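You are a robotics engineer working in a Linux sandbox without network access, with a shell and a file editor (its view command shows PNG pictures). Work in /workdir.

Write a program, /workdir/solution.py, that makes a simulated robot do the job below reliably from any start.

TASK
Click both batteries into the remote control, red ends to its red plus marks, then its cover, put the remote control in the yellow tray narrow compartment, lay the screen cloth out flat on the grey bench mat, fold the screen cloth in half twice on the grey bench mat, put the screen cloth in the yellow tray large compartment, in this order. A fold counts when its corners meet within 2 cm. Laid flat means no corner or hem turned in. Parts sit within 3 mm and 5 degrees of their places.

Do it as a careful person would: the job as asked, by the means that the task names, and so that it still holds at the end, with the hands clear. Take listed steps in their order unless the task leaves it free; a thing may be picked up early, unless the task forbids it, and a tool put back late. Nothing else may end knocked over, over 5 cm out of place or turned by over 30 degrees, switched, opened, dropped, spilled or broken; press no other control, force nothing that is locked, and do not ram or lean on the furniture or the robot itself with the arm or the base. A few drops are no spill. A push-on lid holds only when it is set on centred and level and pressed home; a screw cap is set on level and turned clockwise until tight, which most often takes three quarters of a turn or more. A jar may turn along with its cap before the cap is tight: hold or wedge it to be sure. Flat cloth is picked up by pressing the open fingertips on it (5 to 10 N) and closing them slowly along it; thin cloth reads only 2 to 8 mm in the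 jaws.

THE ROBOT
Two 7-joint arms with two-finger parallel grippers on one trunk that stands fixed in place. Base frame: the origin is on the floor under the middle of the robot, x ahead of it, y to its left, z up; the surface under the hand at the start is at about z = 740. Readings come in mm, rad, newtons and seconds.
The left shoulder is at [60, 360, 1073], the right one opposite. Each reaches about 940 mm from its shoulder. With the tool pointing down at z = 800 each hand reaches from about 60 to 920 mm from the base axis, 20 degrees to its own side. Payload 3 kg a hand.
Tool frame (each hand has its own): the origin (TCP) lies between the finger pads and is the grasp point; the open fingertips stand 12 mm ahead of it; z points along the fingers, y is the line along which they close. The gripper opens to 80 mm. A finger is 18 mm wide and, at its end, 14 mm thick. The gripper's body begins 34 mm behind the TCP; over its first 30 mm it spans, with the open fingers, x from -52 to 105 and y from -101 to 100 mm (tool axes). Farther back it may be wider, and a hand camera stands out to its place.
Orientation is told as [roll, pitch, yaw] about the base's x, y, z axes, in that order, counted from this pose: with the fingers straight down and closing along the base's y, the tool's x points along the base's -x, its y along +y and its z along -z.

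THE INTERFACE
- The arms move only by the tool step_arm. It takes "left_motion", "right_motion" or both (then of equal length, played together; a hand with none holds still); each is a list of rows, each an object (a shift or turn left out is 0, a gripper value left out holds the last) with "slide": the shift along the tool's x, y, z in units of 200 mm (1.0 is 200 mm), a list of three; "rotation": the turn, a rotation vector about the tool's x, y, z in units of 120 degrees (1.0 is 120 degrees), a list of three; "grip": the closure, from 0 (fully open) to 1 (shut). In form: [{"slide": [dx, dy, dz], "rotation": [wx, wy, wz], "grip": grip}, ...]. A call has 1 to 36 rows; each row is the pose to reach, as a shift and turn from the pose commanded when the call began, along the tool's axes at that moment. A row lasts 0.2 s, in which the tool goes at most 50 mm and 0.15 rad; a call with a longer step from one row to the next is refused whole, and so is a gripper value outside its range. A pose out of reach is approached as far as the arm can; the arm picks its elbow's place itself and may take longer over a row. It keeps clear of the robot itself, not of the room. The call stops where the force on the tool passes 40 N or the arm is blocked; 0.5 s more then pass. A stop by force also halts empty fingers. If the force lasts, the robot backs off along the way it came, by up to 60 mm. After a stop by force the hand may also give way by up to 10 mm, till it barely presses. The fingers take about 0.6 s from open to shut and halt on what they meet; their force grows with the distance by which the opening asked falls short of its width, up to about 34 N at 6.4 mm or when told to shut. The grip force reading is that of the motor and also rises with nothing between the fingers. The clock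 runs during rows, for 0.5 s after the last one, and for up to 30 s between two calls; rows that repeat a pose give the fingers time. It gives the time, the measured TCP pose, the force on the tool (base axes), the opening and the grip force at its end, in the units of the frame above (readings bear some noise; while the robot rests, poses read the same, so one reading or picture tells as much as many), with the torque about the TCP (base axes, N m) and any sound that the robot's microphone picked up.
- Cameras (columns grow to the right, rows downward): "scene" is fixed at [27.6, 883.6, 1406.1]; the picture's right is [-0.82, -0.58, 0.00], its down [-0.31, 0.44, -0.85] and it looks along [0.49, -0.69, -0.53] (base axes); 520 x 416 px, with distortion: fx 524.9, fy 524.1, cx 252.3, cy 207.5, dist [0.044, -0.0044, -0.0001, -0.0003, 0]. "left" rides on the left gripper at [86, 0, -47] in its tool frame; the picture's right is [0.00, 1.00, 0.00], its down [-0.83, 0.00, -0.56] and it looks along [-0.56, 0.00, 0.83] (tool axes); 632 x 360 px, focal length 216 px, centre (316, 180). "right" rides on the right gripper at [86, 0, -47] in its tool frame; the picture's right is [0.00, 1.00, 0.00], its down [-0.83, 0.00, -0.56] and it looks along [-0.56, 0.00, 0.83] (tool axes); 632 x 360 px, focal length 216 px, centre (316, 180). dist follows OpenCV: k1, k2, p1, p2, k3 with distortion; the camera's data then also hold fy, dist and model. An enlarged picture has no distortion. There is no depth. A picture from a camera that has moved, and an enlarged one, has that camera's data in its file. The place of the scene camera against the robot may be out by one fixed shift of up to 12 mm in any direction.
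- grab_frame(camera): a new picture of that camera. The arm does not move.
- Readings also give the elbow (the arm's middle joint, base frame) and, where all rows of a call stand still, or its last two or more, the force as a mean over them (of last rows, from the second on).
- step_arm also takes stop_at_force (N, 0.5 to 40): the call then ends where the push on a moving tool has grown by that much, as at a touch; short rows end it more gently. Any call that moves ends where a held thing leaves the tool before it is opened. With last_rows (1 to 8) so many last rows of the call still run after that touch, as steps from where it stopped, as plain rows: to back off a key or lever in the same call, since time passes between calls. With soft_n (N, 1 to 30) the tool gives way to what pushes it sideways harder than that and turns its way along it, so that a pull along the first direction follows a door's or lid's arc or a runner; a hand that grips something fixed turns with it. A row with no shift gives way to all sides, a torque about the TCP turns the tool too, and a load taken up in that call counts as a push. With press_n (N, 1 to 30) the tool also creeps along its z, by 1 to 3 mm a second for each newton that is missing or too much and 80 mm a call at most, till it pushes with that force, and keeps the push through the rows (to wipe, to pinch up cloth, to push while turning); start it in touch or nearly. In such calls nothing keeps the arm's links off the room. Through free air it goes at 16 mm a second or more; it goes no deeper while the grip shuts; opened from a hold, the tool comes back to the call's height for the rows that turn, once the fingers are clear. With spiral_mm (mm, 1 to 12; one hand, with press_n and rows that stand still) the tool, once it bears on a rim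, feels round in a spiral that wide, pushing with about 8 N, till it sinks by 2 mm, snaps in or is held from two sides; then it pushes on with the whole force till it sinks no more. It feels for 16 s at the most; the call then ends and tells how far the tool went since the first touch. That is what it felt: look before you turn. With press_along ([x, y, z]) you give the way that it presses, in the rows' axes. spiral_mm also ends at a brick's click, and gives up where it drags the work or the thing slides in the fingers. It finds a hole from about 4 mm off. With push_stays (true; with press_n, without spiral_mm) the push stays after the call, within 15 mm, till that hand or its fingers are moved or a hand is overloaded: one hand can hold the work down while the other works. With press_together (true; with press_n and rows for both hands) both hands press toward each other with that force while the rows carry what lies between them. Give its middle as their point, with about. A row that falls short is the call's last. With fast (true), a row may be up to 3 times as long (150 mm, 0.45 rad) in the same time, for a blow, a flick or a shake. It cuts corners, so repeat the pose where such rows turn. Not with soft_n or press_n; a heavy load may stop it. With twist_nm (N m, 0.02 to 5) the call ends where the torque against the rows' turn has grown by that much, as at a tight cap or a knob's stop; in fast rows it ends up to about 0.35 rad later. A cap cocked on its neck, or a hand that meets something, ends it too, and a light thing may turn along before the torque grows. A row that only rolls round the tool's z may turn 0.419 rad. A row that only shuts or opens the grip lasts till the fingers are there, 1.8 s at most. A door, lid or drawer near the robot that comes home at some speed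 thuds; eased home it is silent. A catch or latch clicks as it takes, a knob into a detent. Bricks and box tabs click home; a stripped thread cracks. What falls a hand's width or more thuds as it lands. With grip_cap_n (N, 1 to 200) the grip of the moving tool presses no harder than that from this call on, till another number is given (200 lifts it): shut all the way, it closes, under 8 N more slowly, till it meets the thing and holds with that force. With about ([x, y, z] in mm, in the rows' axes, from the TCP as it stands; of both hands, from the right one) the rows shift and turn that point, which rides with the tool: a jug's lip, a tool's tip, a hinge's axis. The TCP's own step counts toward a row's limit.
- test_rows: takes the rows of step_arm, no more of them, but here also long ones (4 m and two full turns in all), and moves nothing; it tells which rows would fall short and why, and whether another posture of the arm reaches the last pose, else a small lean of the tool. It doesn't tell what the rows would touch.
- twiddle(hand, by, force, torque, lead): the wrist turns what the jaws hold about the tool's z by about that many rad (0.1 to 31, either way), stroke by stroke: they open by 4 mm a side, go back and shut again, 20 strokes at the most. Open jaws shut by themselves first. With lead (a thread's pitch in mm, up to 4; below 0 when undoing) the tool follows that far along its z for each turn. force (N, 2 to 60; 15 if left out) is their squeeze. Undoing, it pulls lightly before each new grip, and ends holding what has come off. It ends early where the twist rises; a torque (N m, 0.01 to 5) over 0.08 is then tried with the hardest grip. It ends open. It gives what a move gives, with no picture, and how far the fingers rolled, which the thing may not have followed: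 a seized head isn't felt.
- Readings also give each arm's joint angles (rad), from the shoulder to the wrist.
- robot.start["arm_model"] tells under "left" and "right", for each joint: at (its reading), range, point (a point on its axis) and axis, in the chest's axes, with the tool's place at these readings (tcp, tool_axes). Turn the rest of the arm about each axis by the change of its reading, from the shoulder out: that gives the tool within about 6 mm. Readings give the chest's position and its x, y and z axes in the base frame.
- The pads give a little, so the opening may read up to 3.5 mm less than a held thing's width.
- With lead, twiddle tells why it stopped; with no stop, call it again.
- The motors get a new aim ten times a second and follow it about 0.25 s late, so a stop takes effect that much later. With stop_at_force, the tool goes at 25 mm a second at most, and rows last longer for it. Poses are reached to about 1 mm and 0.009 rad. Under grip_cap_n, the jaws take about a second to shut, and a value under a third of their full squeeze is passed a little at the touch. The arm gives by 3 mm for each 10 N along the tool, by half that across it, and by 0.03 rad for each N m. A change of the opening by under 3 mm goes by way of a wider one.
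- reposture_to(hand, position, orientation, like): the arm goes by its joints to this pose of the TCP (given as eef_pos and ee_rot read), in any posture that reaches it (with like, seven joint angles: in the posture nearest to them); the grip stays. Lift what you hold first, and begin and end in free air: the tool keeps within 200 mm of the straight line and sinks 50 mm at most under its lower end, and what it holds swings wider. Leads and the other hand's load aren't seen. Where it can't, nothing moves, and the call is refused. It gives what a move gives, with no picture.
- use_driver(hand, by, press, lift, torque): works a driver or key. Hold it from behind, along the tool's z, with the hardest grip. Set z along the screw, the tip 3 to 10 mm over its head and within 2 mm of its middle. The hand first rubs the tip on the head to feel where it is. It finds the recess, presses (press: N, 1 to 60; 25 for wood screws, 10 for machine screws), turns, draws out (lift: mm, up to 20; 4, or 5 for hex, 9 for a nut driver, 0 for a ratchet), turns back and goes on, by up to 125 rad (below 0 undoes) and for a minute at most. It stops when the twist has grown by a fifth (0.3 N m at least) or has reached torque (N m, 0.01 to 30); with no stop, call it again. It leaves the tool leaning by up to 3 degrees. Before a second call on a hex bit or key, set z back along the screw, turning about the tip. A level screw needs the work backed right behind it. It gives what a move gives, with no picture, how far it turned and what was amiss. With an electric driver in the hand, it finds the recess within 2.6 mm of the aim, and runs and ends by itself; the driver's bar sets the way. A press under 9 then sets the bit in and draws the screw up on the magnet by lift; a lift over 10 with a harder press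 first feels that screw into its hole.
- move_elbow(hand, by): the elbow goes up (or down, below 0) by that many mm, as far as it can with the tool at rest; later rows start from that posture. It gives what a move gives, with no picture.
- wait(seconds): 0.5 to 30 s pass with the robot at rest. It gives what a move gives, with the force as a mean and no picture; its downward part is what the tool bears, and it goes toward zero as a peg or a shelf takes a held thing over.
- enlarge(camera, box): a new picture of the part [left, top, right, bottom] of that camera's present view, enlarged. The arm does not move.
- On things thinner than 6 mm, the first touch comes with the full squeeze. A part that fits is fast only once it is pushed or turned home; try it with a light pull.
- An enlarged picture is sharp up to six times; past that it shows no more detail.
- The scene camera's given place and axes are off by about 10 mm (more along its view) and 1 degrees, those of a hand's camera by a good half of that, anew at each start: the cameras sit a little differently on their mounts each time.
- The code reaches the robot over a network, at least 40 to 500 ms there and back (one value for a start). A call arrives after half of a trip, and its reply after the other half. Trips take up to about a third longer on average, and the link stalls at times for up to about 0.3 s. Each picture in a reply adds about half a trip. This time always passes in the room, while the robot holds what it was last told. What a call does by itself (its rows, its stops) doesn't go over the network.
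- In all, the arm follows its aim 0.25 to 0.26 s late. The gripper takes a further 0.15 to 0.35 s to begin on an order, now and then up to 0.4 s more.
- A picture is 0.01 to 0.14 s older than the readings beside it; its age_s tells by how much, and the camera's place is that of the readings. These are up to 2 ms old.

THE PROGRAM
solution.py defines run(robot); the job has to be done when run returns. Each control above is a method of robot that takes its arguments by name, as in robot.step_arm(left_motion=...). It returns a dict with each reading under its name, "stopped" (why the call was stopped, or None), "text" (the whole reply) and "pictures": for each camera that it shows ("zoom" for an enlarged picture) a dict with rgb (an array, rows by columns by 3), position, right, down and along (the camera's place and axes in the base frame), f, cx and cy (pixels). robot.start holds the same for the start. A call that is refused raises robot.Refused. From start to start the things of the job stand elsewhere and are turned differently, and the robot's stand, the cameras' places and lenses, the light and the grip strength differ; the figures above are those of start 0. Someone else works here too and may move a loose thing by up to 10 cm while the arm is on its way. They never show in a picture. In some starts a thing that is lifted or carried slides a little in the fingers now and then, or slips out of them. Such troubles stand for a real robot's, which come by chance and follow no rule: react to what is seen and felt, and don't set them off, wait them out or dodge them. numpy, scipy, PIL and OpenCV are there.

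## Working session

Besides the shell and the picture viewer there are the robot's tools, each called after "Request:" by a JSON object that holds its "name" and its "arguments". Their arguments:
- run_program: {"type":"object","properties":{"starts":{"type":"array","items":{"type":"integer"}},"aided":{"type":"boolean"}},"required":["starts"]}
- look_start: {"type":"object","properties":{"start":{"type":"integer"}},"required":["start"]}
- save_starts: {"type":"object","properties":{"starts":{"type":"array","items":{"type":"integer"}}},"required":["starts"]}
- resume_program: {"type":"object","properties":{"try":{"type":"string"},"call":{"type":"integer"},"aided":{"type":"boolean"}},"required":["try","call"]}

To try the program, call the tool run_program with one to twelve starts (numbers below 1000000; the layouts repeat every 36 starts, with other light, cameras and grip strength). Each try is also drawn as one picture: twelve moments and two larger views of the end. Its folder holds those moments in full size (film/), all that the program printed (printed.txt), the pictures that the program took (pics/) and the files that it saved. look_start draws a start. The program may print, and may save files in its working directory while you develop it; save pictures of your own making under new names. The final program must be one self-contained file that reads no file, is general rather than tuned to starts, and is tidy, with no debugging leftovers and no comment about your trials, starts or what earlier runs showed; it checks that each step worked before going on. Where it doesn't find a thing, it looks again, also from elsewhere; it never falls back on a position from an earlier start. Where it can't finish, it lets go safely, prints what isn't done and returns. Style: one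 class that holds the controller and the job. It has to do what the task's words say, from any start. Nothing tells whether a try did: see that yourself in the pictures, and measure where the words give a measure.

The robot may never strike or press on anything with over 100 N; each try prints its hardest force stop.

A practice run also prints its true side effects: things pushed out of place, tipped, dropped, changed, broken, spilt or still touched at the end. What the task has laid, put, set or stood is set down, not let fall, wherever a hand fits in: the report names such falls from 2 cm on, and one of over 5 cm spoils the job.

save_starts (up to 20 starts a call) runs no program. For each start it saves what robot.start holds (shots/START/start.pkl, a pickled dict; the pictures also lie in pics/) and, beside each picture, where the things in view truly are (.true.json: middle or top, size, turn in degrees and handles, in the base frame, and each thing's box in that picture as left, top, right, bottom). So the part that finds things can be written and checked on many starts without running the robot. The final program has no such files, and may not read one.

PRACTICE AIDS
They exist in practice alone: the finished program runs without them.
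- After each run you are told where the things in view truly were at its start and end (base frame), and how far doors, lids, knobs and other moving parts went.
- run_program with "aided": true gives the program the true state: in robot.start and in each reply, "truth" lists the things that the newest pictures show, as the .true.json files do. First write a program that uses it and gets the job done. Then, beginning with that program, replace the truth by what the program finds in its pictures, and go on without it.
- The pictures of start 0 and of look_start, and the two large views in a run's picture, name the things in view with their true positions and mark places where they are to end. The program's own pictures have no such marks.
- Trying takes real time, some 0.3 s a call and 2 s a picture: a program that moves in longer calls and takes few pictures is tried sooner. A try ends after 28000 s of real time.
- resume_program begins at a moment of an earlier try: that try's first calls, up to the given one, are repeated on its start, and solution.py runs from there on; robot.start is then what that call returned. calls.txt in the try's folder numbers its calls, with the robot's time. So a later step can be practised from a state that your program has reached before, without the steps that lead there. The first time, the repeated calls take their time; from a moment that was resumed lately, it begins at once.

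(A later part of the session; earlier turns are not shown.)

View /workdir/v/a.png

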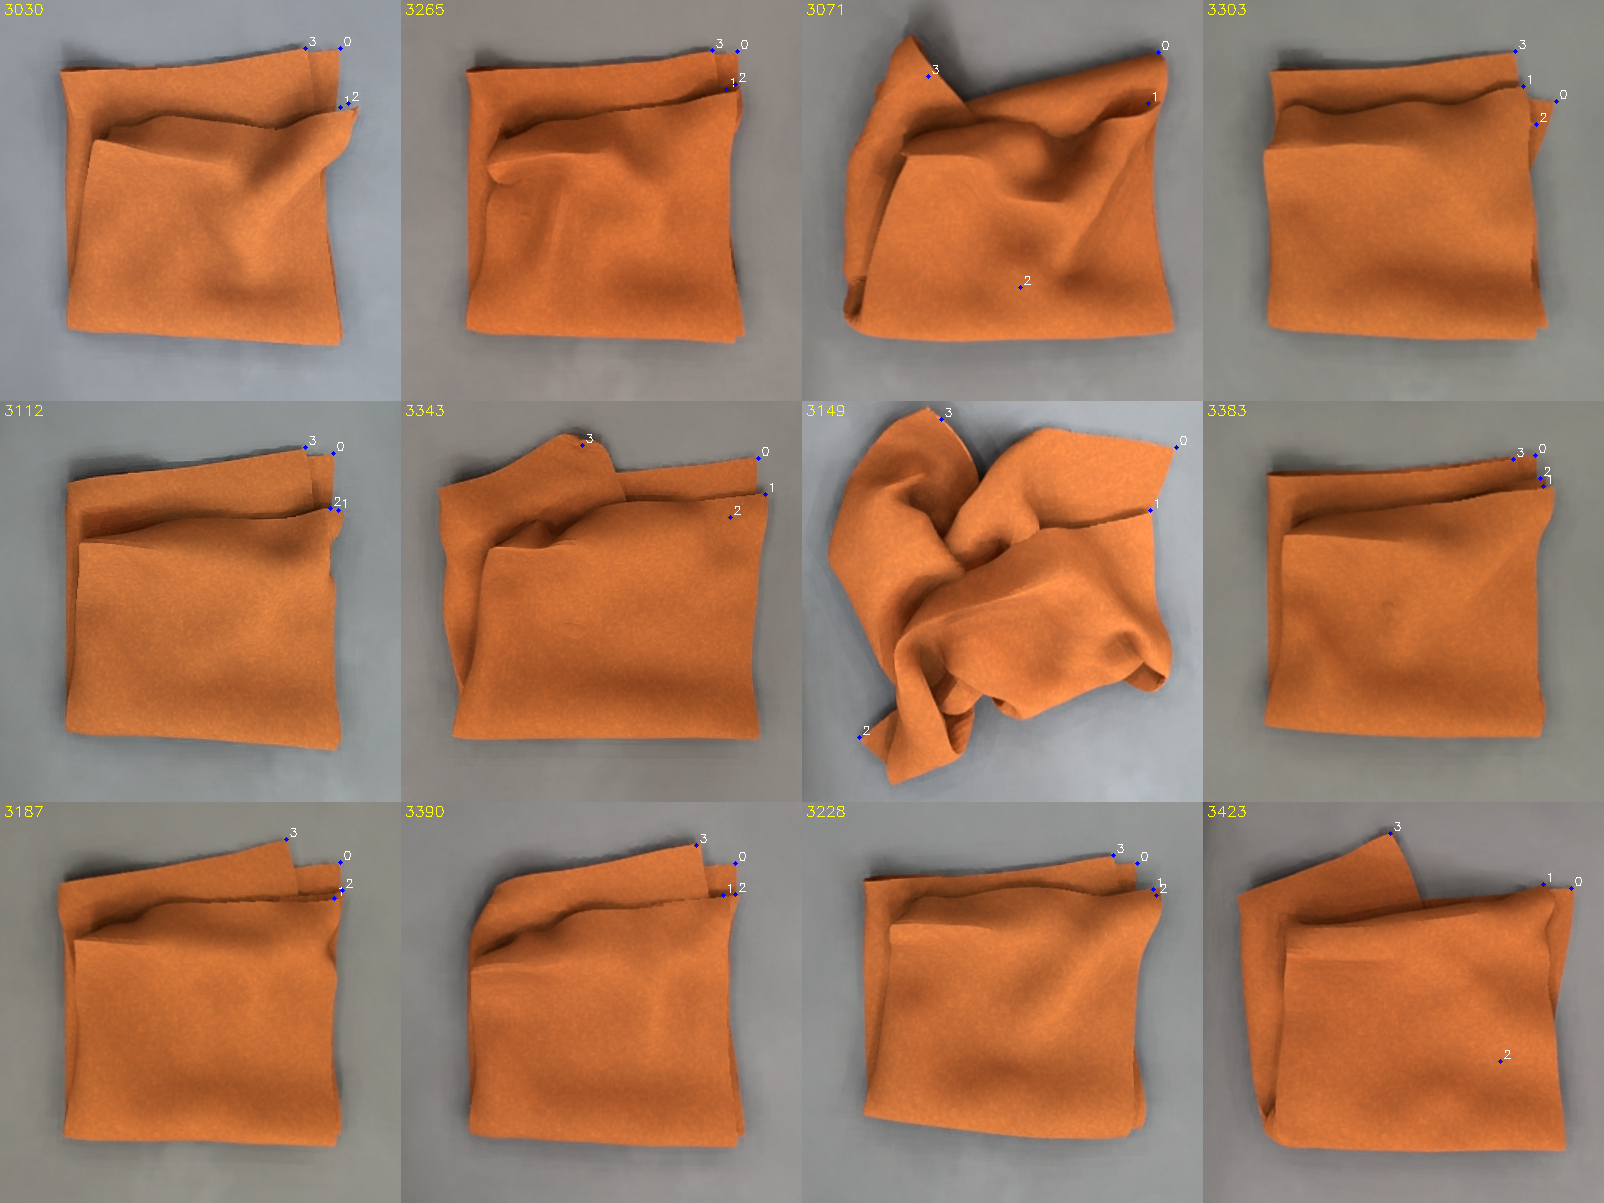

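```bash
cd /workdir
for r in 057 058 059 061; do for f in runs/${r}_start*/log.txt; do n=$(echo $f | sed 's/runs.//;s/_start/ /;s/.log.txt//'); a=$(grep -E '^! (quarter|q) ' $f | head -1 | sed 's/! [a-z]* //;s/\[.*//'); b=$(grep -E '^! tray' $f | head -1| sed 's/! tray //;s/\[.*//'); [ -n "$a" ] && echo "$n $a > $b"; done; done
```

```text
057 1302 (-2 -5) (0 -4) (3 1) (-1 7) max 12 adj 12 > (-5 0) (0 -4) (2 5) (2 0) max 9 adj 9
057 1312 (-1 -5) (-2 -4) (3 0) (0 8) max 13 adj 13 > (-1 -2) (-3 2) (1 -2) (3 2) max 6 adj 6
057 1359 (-6 -22) (-2 18) (11 10) (-3 -5) max 40 adj 40 > (-16 -54) (3 27) (14 32) (-2 -5) max 91 adj 83
057 1367 (-2 -20) (-9 -1) (8 32) (2 -11) max 53 adj 44 > (-1 -114) (-83 -4) (107 41) (-24 77) max 195 adj 195
057 1371 (60 6) (50 -3) (-154 9) (44 -12) max 214 adj 203 > (51 7) (41 5) (-131 -14) (40 2) max 183 adj 173
057 1379 (56 23) (49 6) (-163 -4) (58 -25) max 222 adj 222 > (56 22) (49 7) (-163 -6) (59 -24) max 222 adj 222
057 1421 (-1 -4) (-2 0) (1 3) (2 0) max 7 adj 5 > (-4 -10) (-5 2) (6 2) (3 6) max 18 adj 18
057 1423 (-1 -5) (-5 -2) (3 -7) (3 14) max 21 adj 21 > (0 -5) (-12 4) (7 0) (5 2) max 20 adj 20
057 1464 (1 -3) (-8 10) (7 0) (-1 -7) max 19 adj 18 > (129 -14) (-10 38) (-27 133) (-91 -157) max 297 adj 297
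057 1465 (-4 -27) (-4 -6) (9 34) (0 -2) max 62 adj 42 > (-73 105) (-1 -165) (15 108) (60 -49) max 279 adj 279
057 1482 (51 35) (44 11) (-157 6) (63 -52) max 227 adj 227 > (52 34) (44 10) (-157 11) (61 -54) max 227 adj 227
057 1507 (50 37) (47 14) (-159 -18) (61 -33) max 221 adj 221 > (-48 52) (70 -40) (-82 46) (60 -58) max 176 adj 176
059 1730 (-1 -9) (-4 -1) (3 2) (1 8) max 16  > (-7 -9) (-8 1) (9 2) (6 5) max 20 
059 1746 (-11 0) (-4 1) (11 -6) (5 5) max 23  > (-12 -4) (-7 2) (13 -2) (5 4) max 25 
059 1750 (-6 -11) (-12 11) (9 -2) (9 2) max 25  > (-5 -1) (-16 9) (12 -6) (10 -2) max 32 
059 1761 (-8 -2) (-3 -1) (8 -5) (4 8) max 16  > (-5 -4) (-11 1) (9 -1) (7 4) max 21 
059 1764 (3 -7) (-5 5) (-1 0) (2 3) max 14  > (4 -2) (-7 4) (-2 -1) (5 -2) max 14 
059 1768 (-12 -26) (-9 -28) (11 19) (9 36) max 66  > (23 -35) (27 -42) (-21 33) (-29 43) max 101 
059 1787 (-5 13) (3 -5) (4 -2) (-1 -6) max 20  > (-6 7) (1 -5) (4 -1) (1 -2) max 14 
059 1809 (4 -13) (-5 3) (-1 5) (2 6) max 19  > (3 -7) (-5 6) (-4 -3) (5 5) max 15 
061 1960 (10 -16) (4 -5) (-4 6) (-10 15) max 37  > (26 -27) (-4 1) (-11 10) (-10 16) max 56 
061 2001 (20 -20) (8 -10) (-15 16) (-13 15) max 50  > (23 -25) (8 1) (-18 10) (-12 14) max 55 
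061 2043 (9 -11) (1 -1) (-4 7) (-6 5) max 22  > (30 -50) (-7 14) (-12 18) (-11 18) max 80 
061 2083 (10 -15) (3 -6) (-6 8) (-7 13) max 32  > (20 -49) (15 -51) (-20 50) (-15 50) max 107 
061 2088 (11 -8) (2 6) (-9 -5) (-4 8) max 22  > (12 -26) (-2 15) (-6 5) (-3 5) max 43 
061 2135 (5 -12) (-4 0) (-1 6) (0 6) max 19  > (8 4) (-3 -3) (-2 6) (-3 -7) max 16 
061 2164 (-8 18) (-4 4) (5 -12) (6 -9) max 33  > (9 -62) (-23 22) (-4 28) (19 13) max 91 
061 2229 (-6 30) (-3 -18) (7 -6) (2 -6) max 49  > (31 -48) (17 -35) (-24 42) (-24 41) max 105 
061 2254 (-10 4) (-1 -6) (9 -7) (2 9) max 22  > (90 -33) (80 -38) (-83 34) (-86 37) max 189 
061 2286 (-10 12) (-5 3) (9 -4) (6 -11) max 28  > (12 -53) (15 -6) (-8 35) (-19 25) max 90 
061 2306 (-3 -2) (-2 -2) (3 -1) (2 5) max 9  > (3 -2) (-9 -6) (2 2) (4 6) max 17 
061 2349 (-10 12) (-8 -15) (13 -6) (6 9) max 28  > (5 -59) (-7 7) (9 23) (-7 29) max 89 
```

```bash
cd /workdir && for f in runs/054_start*/log.txt; do echo "== $f" | cut -c13-22; grep -E '^!' $f | grep -v 'flat\|strip\|tray' | cut -c1-100 | head -8; done 2>/dev/null | head -70
```

```text
start1086/
! pressed K0 K3 | K1 K2 (-2 -5) (3 5) (319 -5) (324 -6) z [2. 1. 2. 1.] max 326 [43.5, 43.7]
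! shut K0 K3 | K1 K2 (9 -16) (5 3) (285 -2) (284 -2) z [1. 1. 7. 1.] max 280 [2.3, 3.8]
! 0.5 K0 K3 | K1 K2 (9 -16) (5 3) (270 -2) (269 -3) z [ 1.  1. 60. 53.] max 271 [2.3, 3.5]
! 1.6 K0 K3 | K1 K2 (9 -16) (5 3) (166 -2) (165 -2) z [  1.   1. 112. 105.] max 195 [2.3, 3.5]
! 2.5 K0 K3 | K1 K2 (9 -16) (5 3) (69 -2) (68 -2) z [ 1.  1. 73. 67.] max 96 [2.3, 3.5]
! 3.1 K0 K3 | K1 K2 (9 -16) (5 3) (47 -2) (47 -2) z [ 2.  1. 15.  8.] max 44 [2.3, 3.8]
! open K0 K3 | K1 K2 (8 -17) (5 2) (45 -3) (53 -9) z [ 1.  1. 13.  6.] max 50 [45.4, 46.0]
! end K0 K3 | K1 K2 (8 -18) (5 2) (45 -9) (55 -8) z [ 1.  1. 25. 11.] max 53 [45.4, 46.0]
```

```bash
cd /workdir && wc -l src/*.py src_061/*.py
```

```text
   178 src/a_head.py
   213 src/b_motion.py
   170 src/c_see.py
   328 src/d_remote.py
   222 src/e_cloth.py
    31 src/f_job.py
   178 src_061/a_head.py
   213 src_061/b_motion.py
   170 src_061/c_see.py
   328 src_061/d_remote.py
   202 src_061/e_cloth.py
    31 src_061/f_job.py
  2264 total
```

```bash
cd /workdir && cat src/e_cloth.py
```

```text
    # ---- the cloth ----

    def see_cloth(self, reach=215):
        """Looks at the cloth from above, till all of it is near the middle of the view."""
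        elsewhere = [self.mat.centre + [0, shift] for shift in (0, -220, 220)]
        for _ in range(8):
            guess = self.cloth
            view = self.view_of("left", np.r_[guess.centre, TABLE], 1.85 * reach, reach, wrap(guess.yaw, 0, np.pi / 2))
            whole = self.find_cloth(view)
            if whole and np.linalg.norm(whole.centre - guess.centre) < 60:
                self.cloth = whole
                return whole
            reach = max(reach, 215)
            rough = whole or self.spot(view, "orange", TABLE)
            if not rough and not elsewhere:
                break
            self.cloth = rough or box(elsewhere.pop(0), 0, TABLE)
        raise Unfinished("the cloth is not to be found")

    def cloth_site(self, board):
        """Where the flat cloth has the most room, and how much."""
        places = (self.mat.centre + grid(70, 300, 5)).reshape(-1, 2)
        square = wrap(self.tray.yaw, 0, np.pi / 2)
        best = []
        for yaw in np.radians(np.arange(-24, 25, 2)):
            site = box(places, yaw, TABLE, np.full(2, CLOTH_SIDE))
            corners = places[:, None] + turn(CORNERS * (CLOTH_SIDE / 2 - 15), yaw)
            spans = np.linalg.norm(corners - [SHOULDER[hand][:2] for hand in HANDS * 2], axis=-1)
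            room = np.min([gap_between(site, self.tray), gap_between(site, board), margin_within(site, self.mat) + 10,
                           spans.min(1) - REACH[0] - 25, REACH[1] + 15 - spans.max(1)], 0)
            scores = np.minimum(room, 25) - 0.03 * np.linalg.norm(places - self.cloth.centre, axis=1) - 5 * abs(yaw - square)
            best.append((scores.max(), room[scores.argmax()], box(places[scores.argmax()], yaw, TABLE, site.size)))
        return max(best, key=lambda option: option[0])[1:]

    def side_by_side(self, places, z, yaw):
        """Poses for the left and the right hand, with their cameras turned outward."""
        return {hand: pose(place, z, yaw + side * np.pi / 2) for hand, place, side in zip(HANDS, places, (-1, 1))}

    def drag(self, tools, ends):
        """Presses the shut fingertips on the cloth and draws them along to their ends."""
        self.travel({hand: raised(tool, 30) for hand, tool in tools.items()}, opening=0)
        self.move({hand: raised(tool, 3) for hand, tool in tools.items()}, step=12, stop_at_force=6)
        self.jaws(list(tools), [0] * 3, press_n=4)
        self.move({hand: np.r_[ends[hand], self.aim[hand][2:]] for hand in tools}, step=15, press_n=4)
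        self.move({hand: raised(self.aim[hand], 50) for hand in tools})

    def is_flat(self, cloth, yaw):
        """Whether the cloth lies free and shows its full size every way."""
        spans = [np.linalg.norm(edge_of(cloth, start, way) - edge_of(cloth, start, way + np.pi))
                 for way in (yaw, yaw + np.pi / 2)
                 for start in cloth.centre + np.outer(np.linspace(-0.35, 0.35, 7) * cloth.size[1], heading(way + np.pi / 2))]
        return (cloth.area > 0.93 * CLOTH_SIDE ** 2 and min(spans) > CLOTH_SIDE - 20
                and min(gap_between(cloth, thing) for thing in (self.tray, self.board)) > -2)

    def lay_flat(self, site):
        """Pulls the far and then the near corners outward, till the cloth is flat."""
        for pull in range(9):
            cloth = self.see_cloth()
            tips = tips_of(cloth, site.yaw)
            yaw = angle_of(tips[:2].sum(0) - tips[2:].sum(0))
            if pull % 2 == 0 and self.is_flat(cloth, yaw):
                return cloth
            tips = tips_of(cloth, yaw)
            edge, beyond = (slice(2, 4), 0) if pull % 2 else (slice(0, 2), 10)
            inward = (tips.mean(0) - tips) / np.linalg.norm(tips.mean(0) - tips, axis=1, keepdims=True)
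            ends = site.centre + turn(CORNERS * (CLOTH_SIDE / 2 - 15) + [beyond, 0], site.yaw)
            self.drag(self.side_by_side((tips + 28 * inward)[edge], CLOTH_TOUCH, site.yaw), dict(zip(HANDS, ends[edge])))
            self.cloth = site
        raise Unfinished("the cloth does not lie flat")

    def press_on(self, tools, opening, force):
        """Presses the open fingertips on the cloth."""
        self.move({hand: raised(tool, 25) for hand, tool in tools.items()})
        self.move({hand: [raised(tool, 25), raised(tool, 15), raised(tool, 6)] for hand, tool in tools.items()}, step=12, opening=opening)
        self.jaws(list(tools), [opening] * 4, press_n=force, grip_cap_n=30)

    def shut(self, hands, **options):
        """Shuts the nearly closed jaws on the cloth between them, and gives the hands that have got none."""
        weak = hands
        for attempt in range(3):
            if attempt:
                self.jaws(weak, [max(map(self.opening, weak)) + 7], **options)
            self.jaws(weak, [0] * 6, **options)
            weak = [hand for hand in hands if self.reading[hand + "_grip_force"] < 15 and self.opening(hand) > 1.2]
            if not weak:
                break
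        return [hand for hand in hands if self.opening(hand) <= 1.2]

    def pinch(self, tools, force):
        """Gathers a pleat in each hand; a hand that gets none tries again, wider and harder. Tells whether all hold."""
        self.travel({hand: raised(tool, 35) for hand, tool in tools.items()}, opening=50)
        for more in (0, 4, 8):
            width = 50 + 2 * more
            self.press_on(tools, width, force + more)
            self.jaws(list(tools), np.arange(width - 8, 8, -8), press_n=force + more)
            tools = {hand: tools[hand] for hand in self.shut(list(tools), press_n=force + more)}
            if not tools:
                return True
        return False

    def fold(self, tools, force, way):
        """Lifts the cloth by two points of its fold line, and lays it down doubled with that line leading along `way`."""
        def pair(ahead, z):
            return {hand: pose(tool[:2] + ahead * way, z, tool[5]) for hand, tool in tools.items()}

        self.park(HANDS)
        held = self.pinch(tools, force)
        if held:
            self.move(pair(0, 785), step=15)
            for ahead, z, step in ((0, 840, 30), (-100, 930, 30), (-100, 900, 30), (-40, 865, 20), (75, 762, 20)):
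                self.move(pair(ahead, z), step=step)
        self.jaws(list(tools), [40, 40])
        self.move({hand: raised(self.aim[hand], 80) for hand in tools})
        return held

    def first_fold(self, cloth):
        """Folds the flat cloth into a strip that runs away from the robot, with its hems on the right."""
        tips = tips_of(cloth, wrap(cloth.yaw, 0, np.pi / 2))
        far, near = tips[:2].mean(0), tips[2:].mean(0)
        yaw, middle = angle_of(far - near), (far + near) / 2
        tools = {hand: pose(middle + side * (CLOTH_SIDE / 2 - 18) * heading(yaw), CLOTH_TOUCH, yaw)
                 for hand, side in zip(HANDS, (1, -1))}
        return self.fold(tools, 10, heading(yaw + np.pi / 2))

    def straddle(self, hand, cloth, lead, width):
        """The pose with the open fingers on the mat either side of the corner at that angle, and the corner's tip."""
        out, aside = turn(cloth.outline - cloth.centre, -lead).T
        depth = next(depth for depth in range(40, 0, -1) if np.ptp(aside[out > out.max() - depth]) < width - 7)
        span = aside[out > out.max() - depth]
        place = cloth.centre + turn([out.max() - depth + 9, (span.min() + span.max()) / 2], lead)
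        return pose(place, TABLE + TIP, self.wrist_yaw(hand, place, lead, np.pi)), cloth.outline[out.argmax()]

    def clamp(self, hand, tool, width):
        """Closes the fingers along the mat on all layers of the corner between them. Tells whether they hold."""
        self.press_on({hand: tool}, width, 2)
        self.jaws([hand], np.arange(width - 8, 8, -8), press_n=2)
        return not self.shut([hand], press_n=2)

    def corner_below(self, hand, near, lead):
        """The tip of the cloth's corner that lies at that angle on the mat, near that place."""
        view = self.picture(hand)
        area = near + turn(grid(60, 60, 1.0), lead)
        orange = self.sample(view, cv2.erode(np.uint8(coloured(view, "orange")), np.ones((2, 2))), area, TABLE + 3) > 0.5
        if orange.sum() < 100:
            raise Unfinished("the cloth's corner is not to be seen")
        return area[orange][np.argsort(area[orange] @ heading(lead))[-12:]].mean(0)

    def second_fold(self, cloth):
        """Hangs the strip by one end, lays its other half down upside down, and brings the held end back onto it."""
        def pair(back, z, shift=(0, 0)):
            return {hand: np.r_[tool[:2] - back * along + shift, tool[2] + z, tool[3:]] for hand, tool in tools.items()}

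        tips = tips_of(cloth, wrap(cloth.yaw, 0, np.pi))
        yaw = angle_of(tips[1] - tips[3])
        along, across, lead = heading(yaw), heading(yaw + np.pi / 2), yaw - np.pi / 4
        corner, tip = self.straddle("right", cloth, lead, V["width"])
        corner[5] = lead + np.pi
        gathered = ((tip - corner[:2]) @ heading(lead) + 9) * np.sqrt(2)
        tools = {"left": pose(tips[0] - 30 * along, CLOTH_TOUCH, yaw - np.pi / 2, -0.12), "right": corner}
        self.park(HANDS)
        self.travel({hand: raised(tool, 35) for hand, tool in tools.items()}, opening=50)
        self.clamp("right", corner, V["width"])
        end = self.corner_below("left", tips[0], lead + np.pi / 2)
        tools["left"][:2] = end - 30 * along - 6 * across
        print("  spine moved", turn(end - tips[0], -yaw).round(), "apart", turn(tools["left"][:2] - corner[:2], -yaw).round(), "gathered", round(gathered))
        self.press_on({"left": tools["left"]}, 50, 8)
        self.jaws(["left"], np.arange(42, 8, -8), press_n=8)
        self.shut(["left"], press_n=8)
        self.peek("held")
        tools["left"][:2] += ((corner[:2] - tools["left"][:2]) @ along + gathered - 55) * along
        more = 55 - gathered
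        for back, z, step in ((0, 30, 15), (0, 120, 25), (0, 290 + more, 30)):
            self.move(pair(back, z), step=step)
        self.peek("hang")
        for back, z, step in ((0, 255 + more, 20), (60, 220 + more, 20), (230 + more, 80, 20)):
            self.move(pair(back, z), step=step)
        self.peek("laid")
        for back, z, step in ((190, 90, 20), (135, 65, 20)):
            self.move(pair(back, z), step=step)
        below = self.corner_below("right", tip - 50 * along, lead)
        self.peek("look", below, tip)
        short = gathered - (tip - corner[:2]) @ along - 5
        self.move(pair(short, V["height"], below - tip), step=10)
        self.peek("land", self.corner_below("right", below, lead), below)
        self.jaws(HANDS, [20, 40, 60, 80, 80])
        self.move(pair(short - 25, 80, below - tip), step=15)
        self.lead = lead
        self.cloth = box(below - 113 * heading(lead), yaw, TABLE)

    def carry_cloth(self, cloth, lead):
        """Clamps the four loose corners together, and lays the cloth along a diagonal of the large compartment."""
        def merit(end):
            places = goal.centre + np.outer([20, 95], heading(end))
            wrist = min(self.wrist_margin(hand, place, grip[5] + end - lead) for place in places)
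            return min(self.reach_margin(hand, places), 200 * wrist - 20, 40) - abs(wrap(end - lead))

        hand, goal = "left", self.in_tray(LARGE)
        grip, tip = self.straddle(hand, cloth, lead, 78)
        depth = (tip - grip[:2]) @ heading(lead)
        self.travel({hand: raised(grip, 35)}, opening=78)
        if self.clamp(hand, grip, 78):
            end = max(goal.yaw + np.pi / 4 + np.arange(4) * np.pi / 2, key=merit)
            yaw = self.wrist_yaw(hand, goal.centre, grip[5] + end - lead)
            rest = goal.centre + (113 - depth) * heading(end)
            self.move({hand: [pose(grip[:2] - back * heading(lead), z, grip[5]) for back, z in ((0, 780), (50, 880), (70, 935))]},
                      step=20)
            self.move({hand: [pose(rest - back * heading(end), z, yaw) for back, z in ((70, 935), (70, 870), (0, 763))]}, step=18)
            self.cloth = goal
        self.jaws([hand], [16, 28, 40, 44])
        self.let_go(hand, 44)

    def fold_cloth(self):
        site = self.make_room()
        self.first_fold(self.lay_flat(site))
        self.second_fold(self.see_cloth())

    def stow_cloth(self):
        self.see_tray()
        cloth = self.see_cloth(140)
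        self.carry_cloth(cloth, wrap(cloth.yaw + np.pi / 4, self.lead, np.pi / 2))
        self.see_cloth(140)
```

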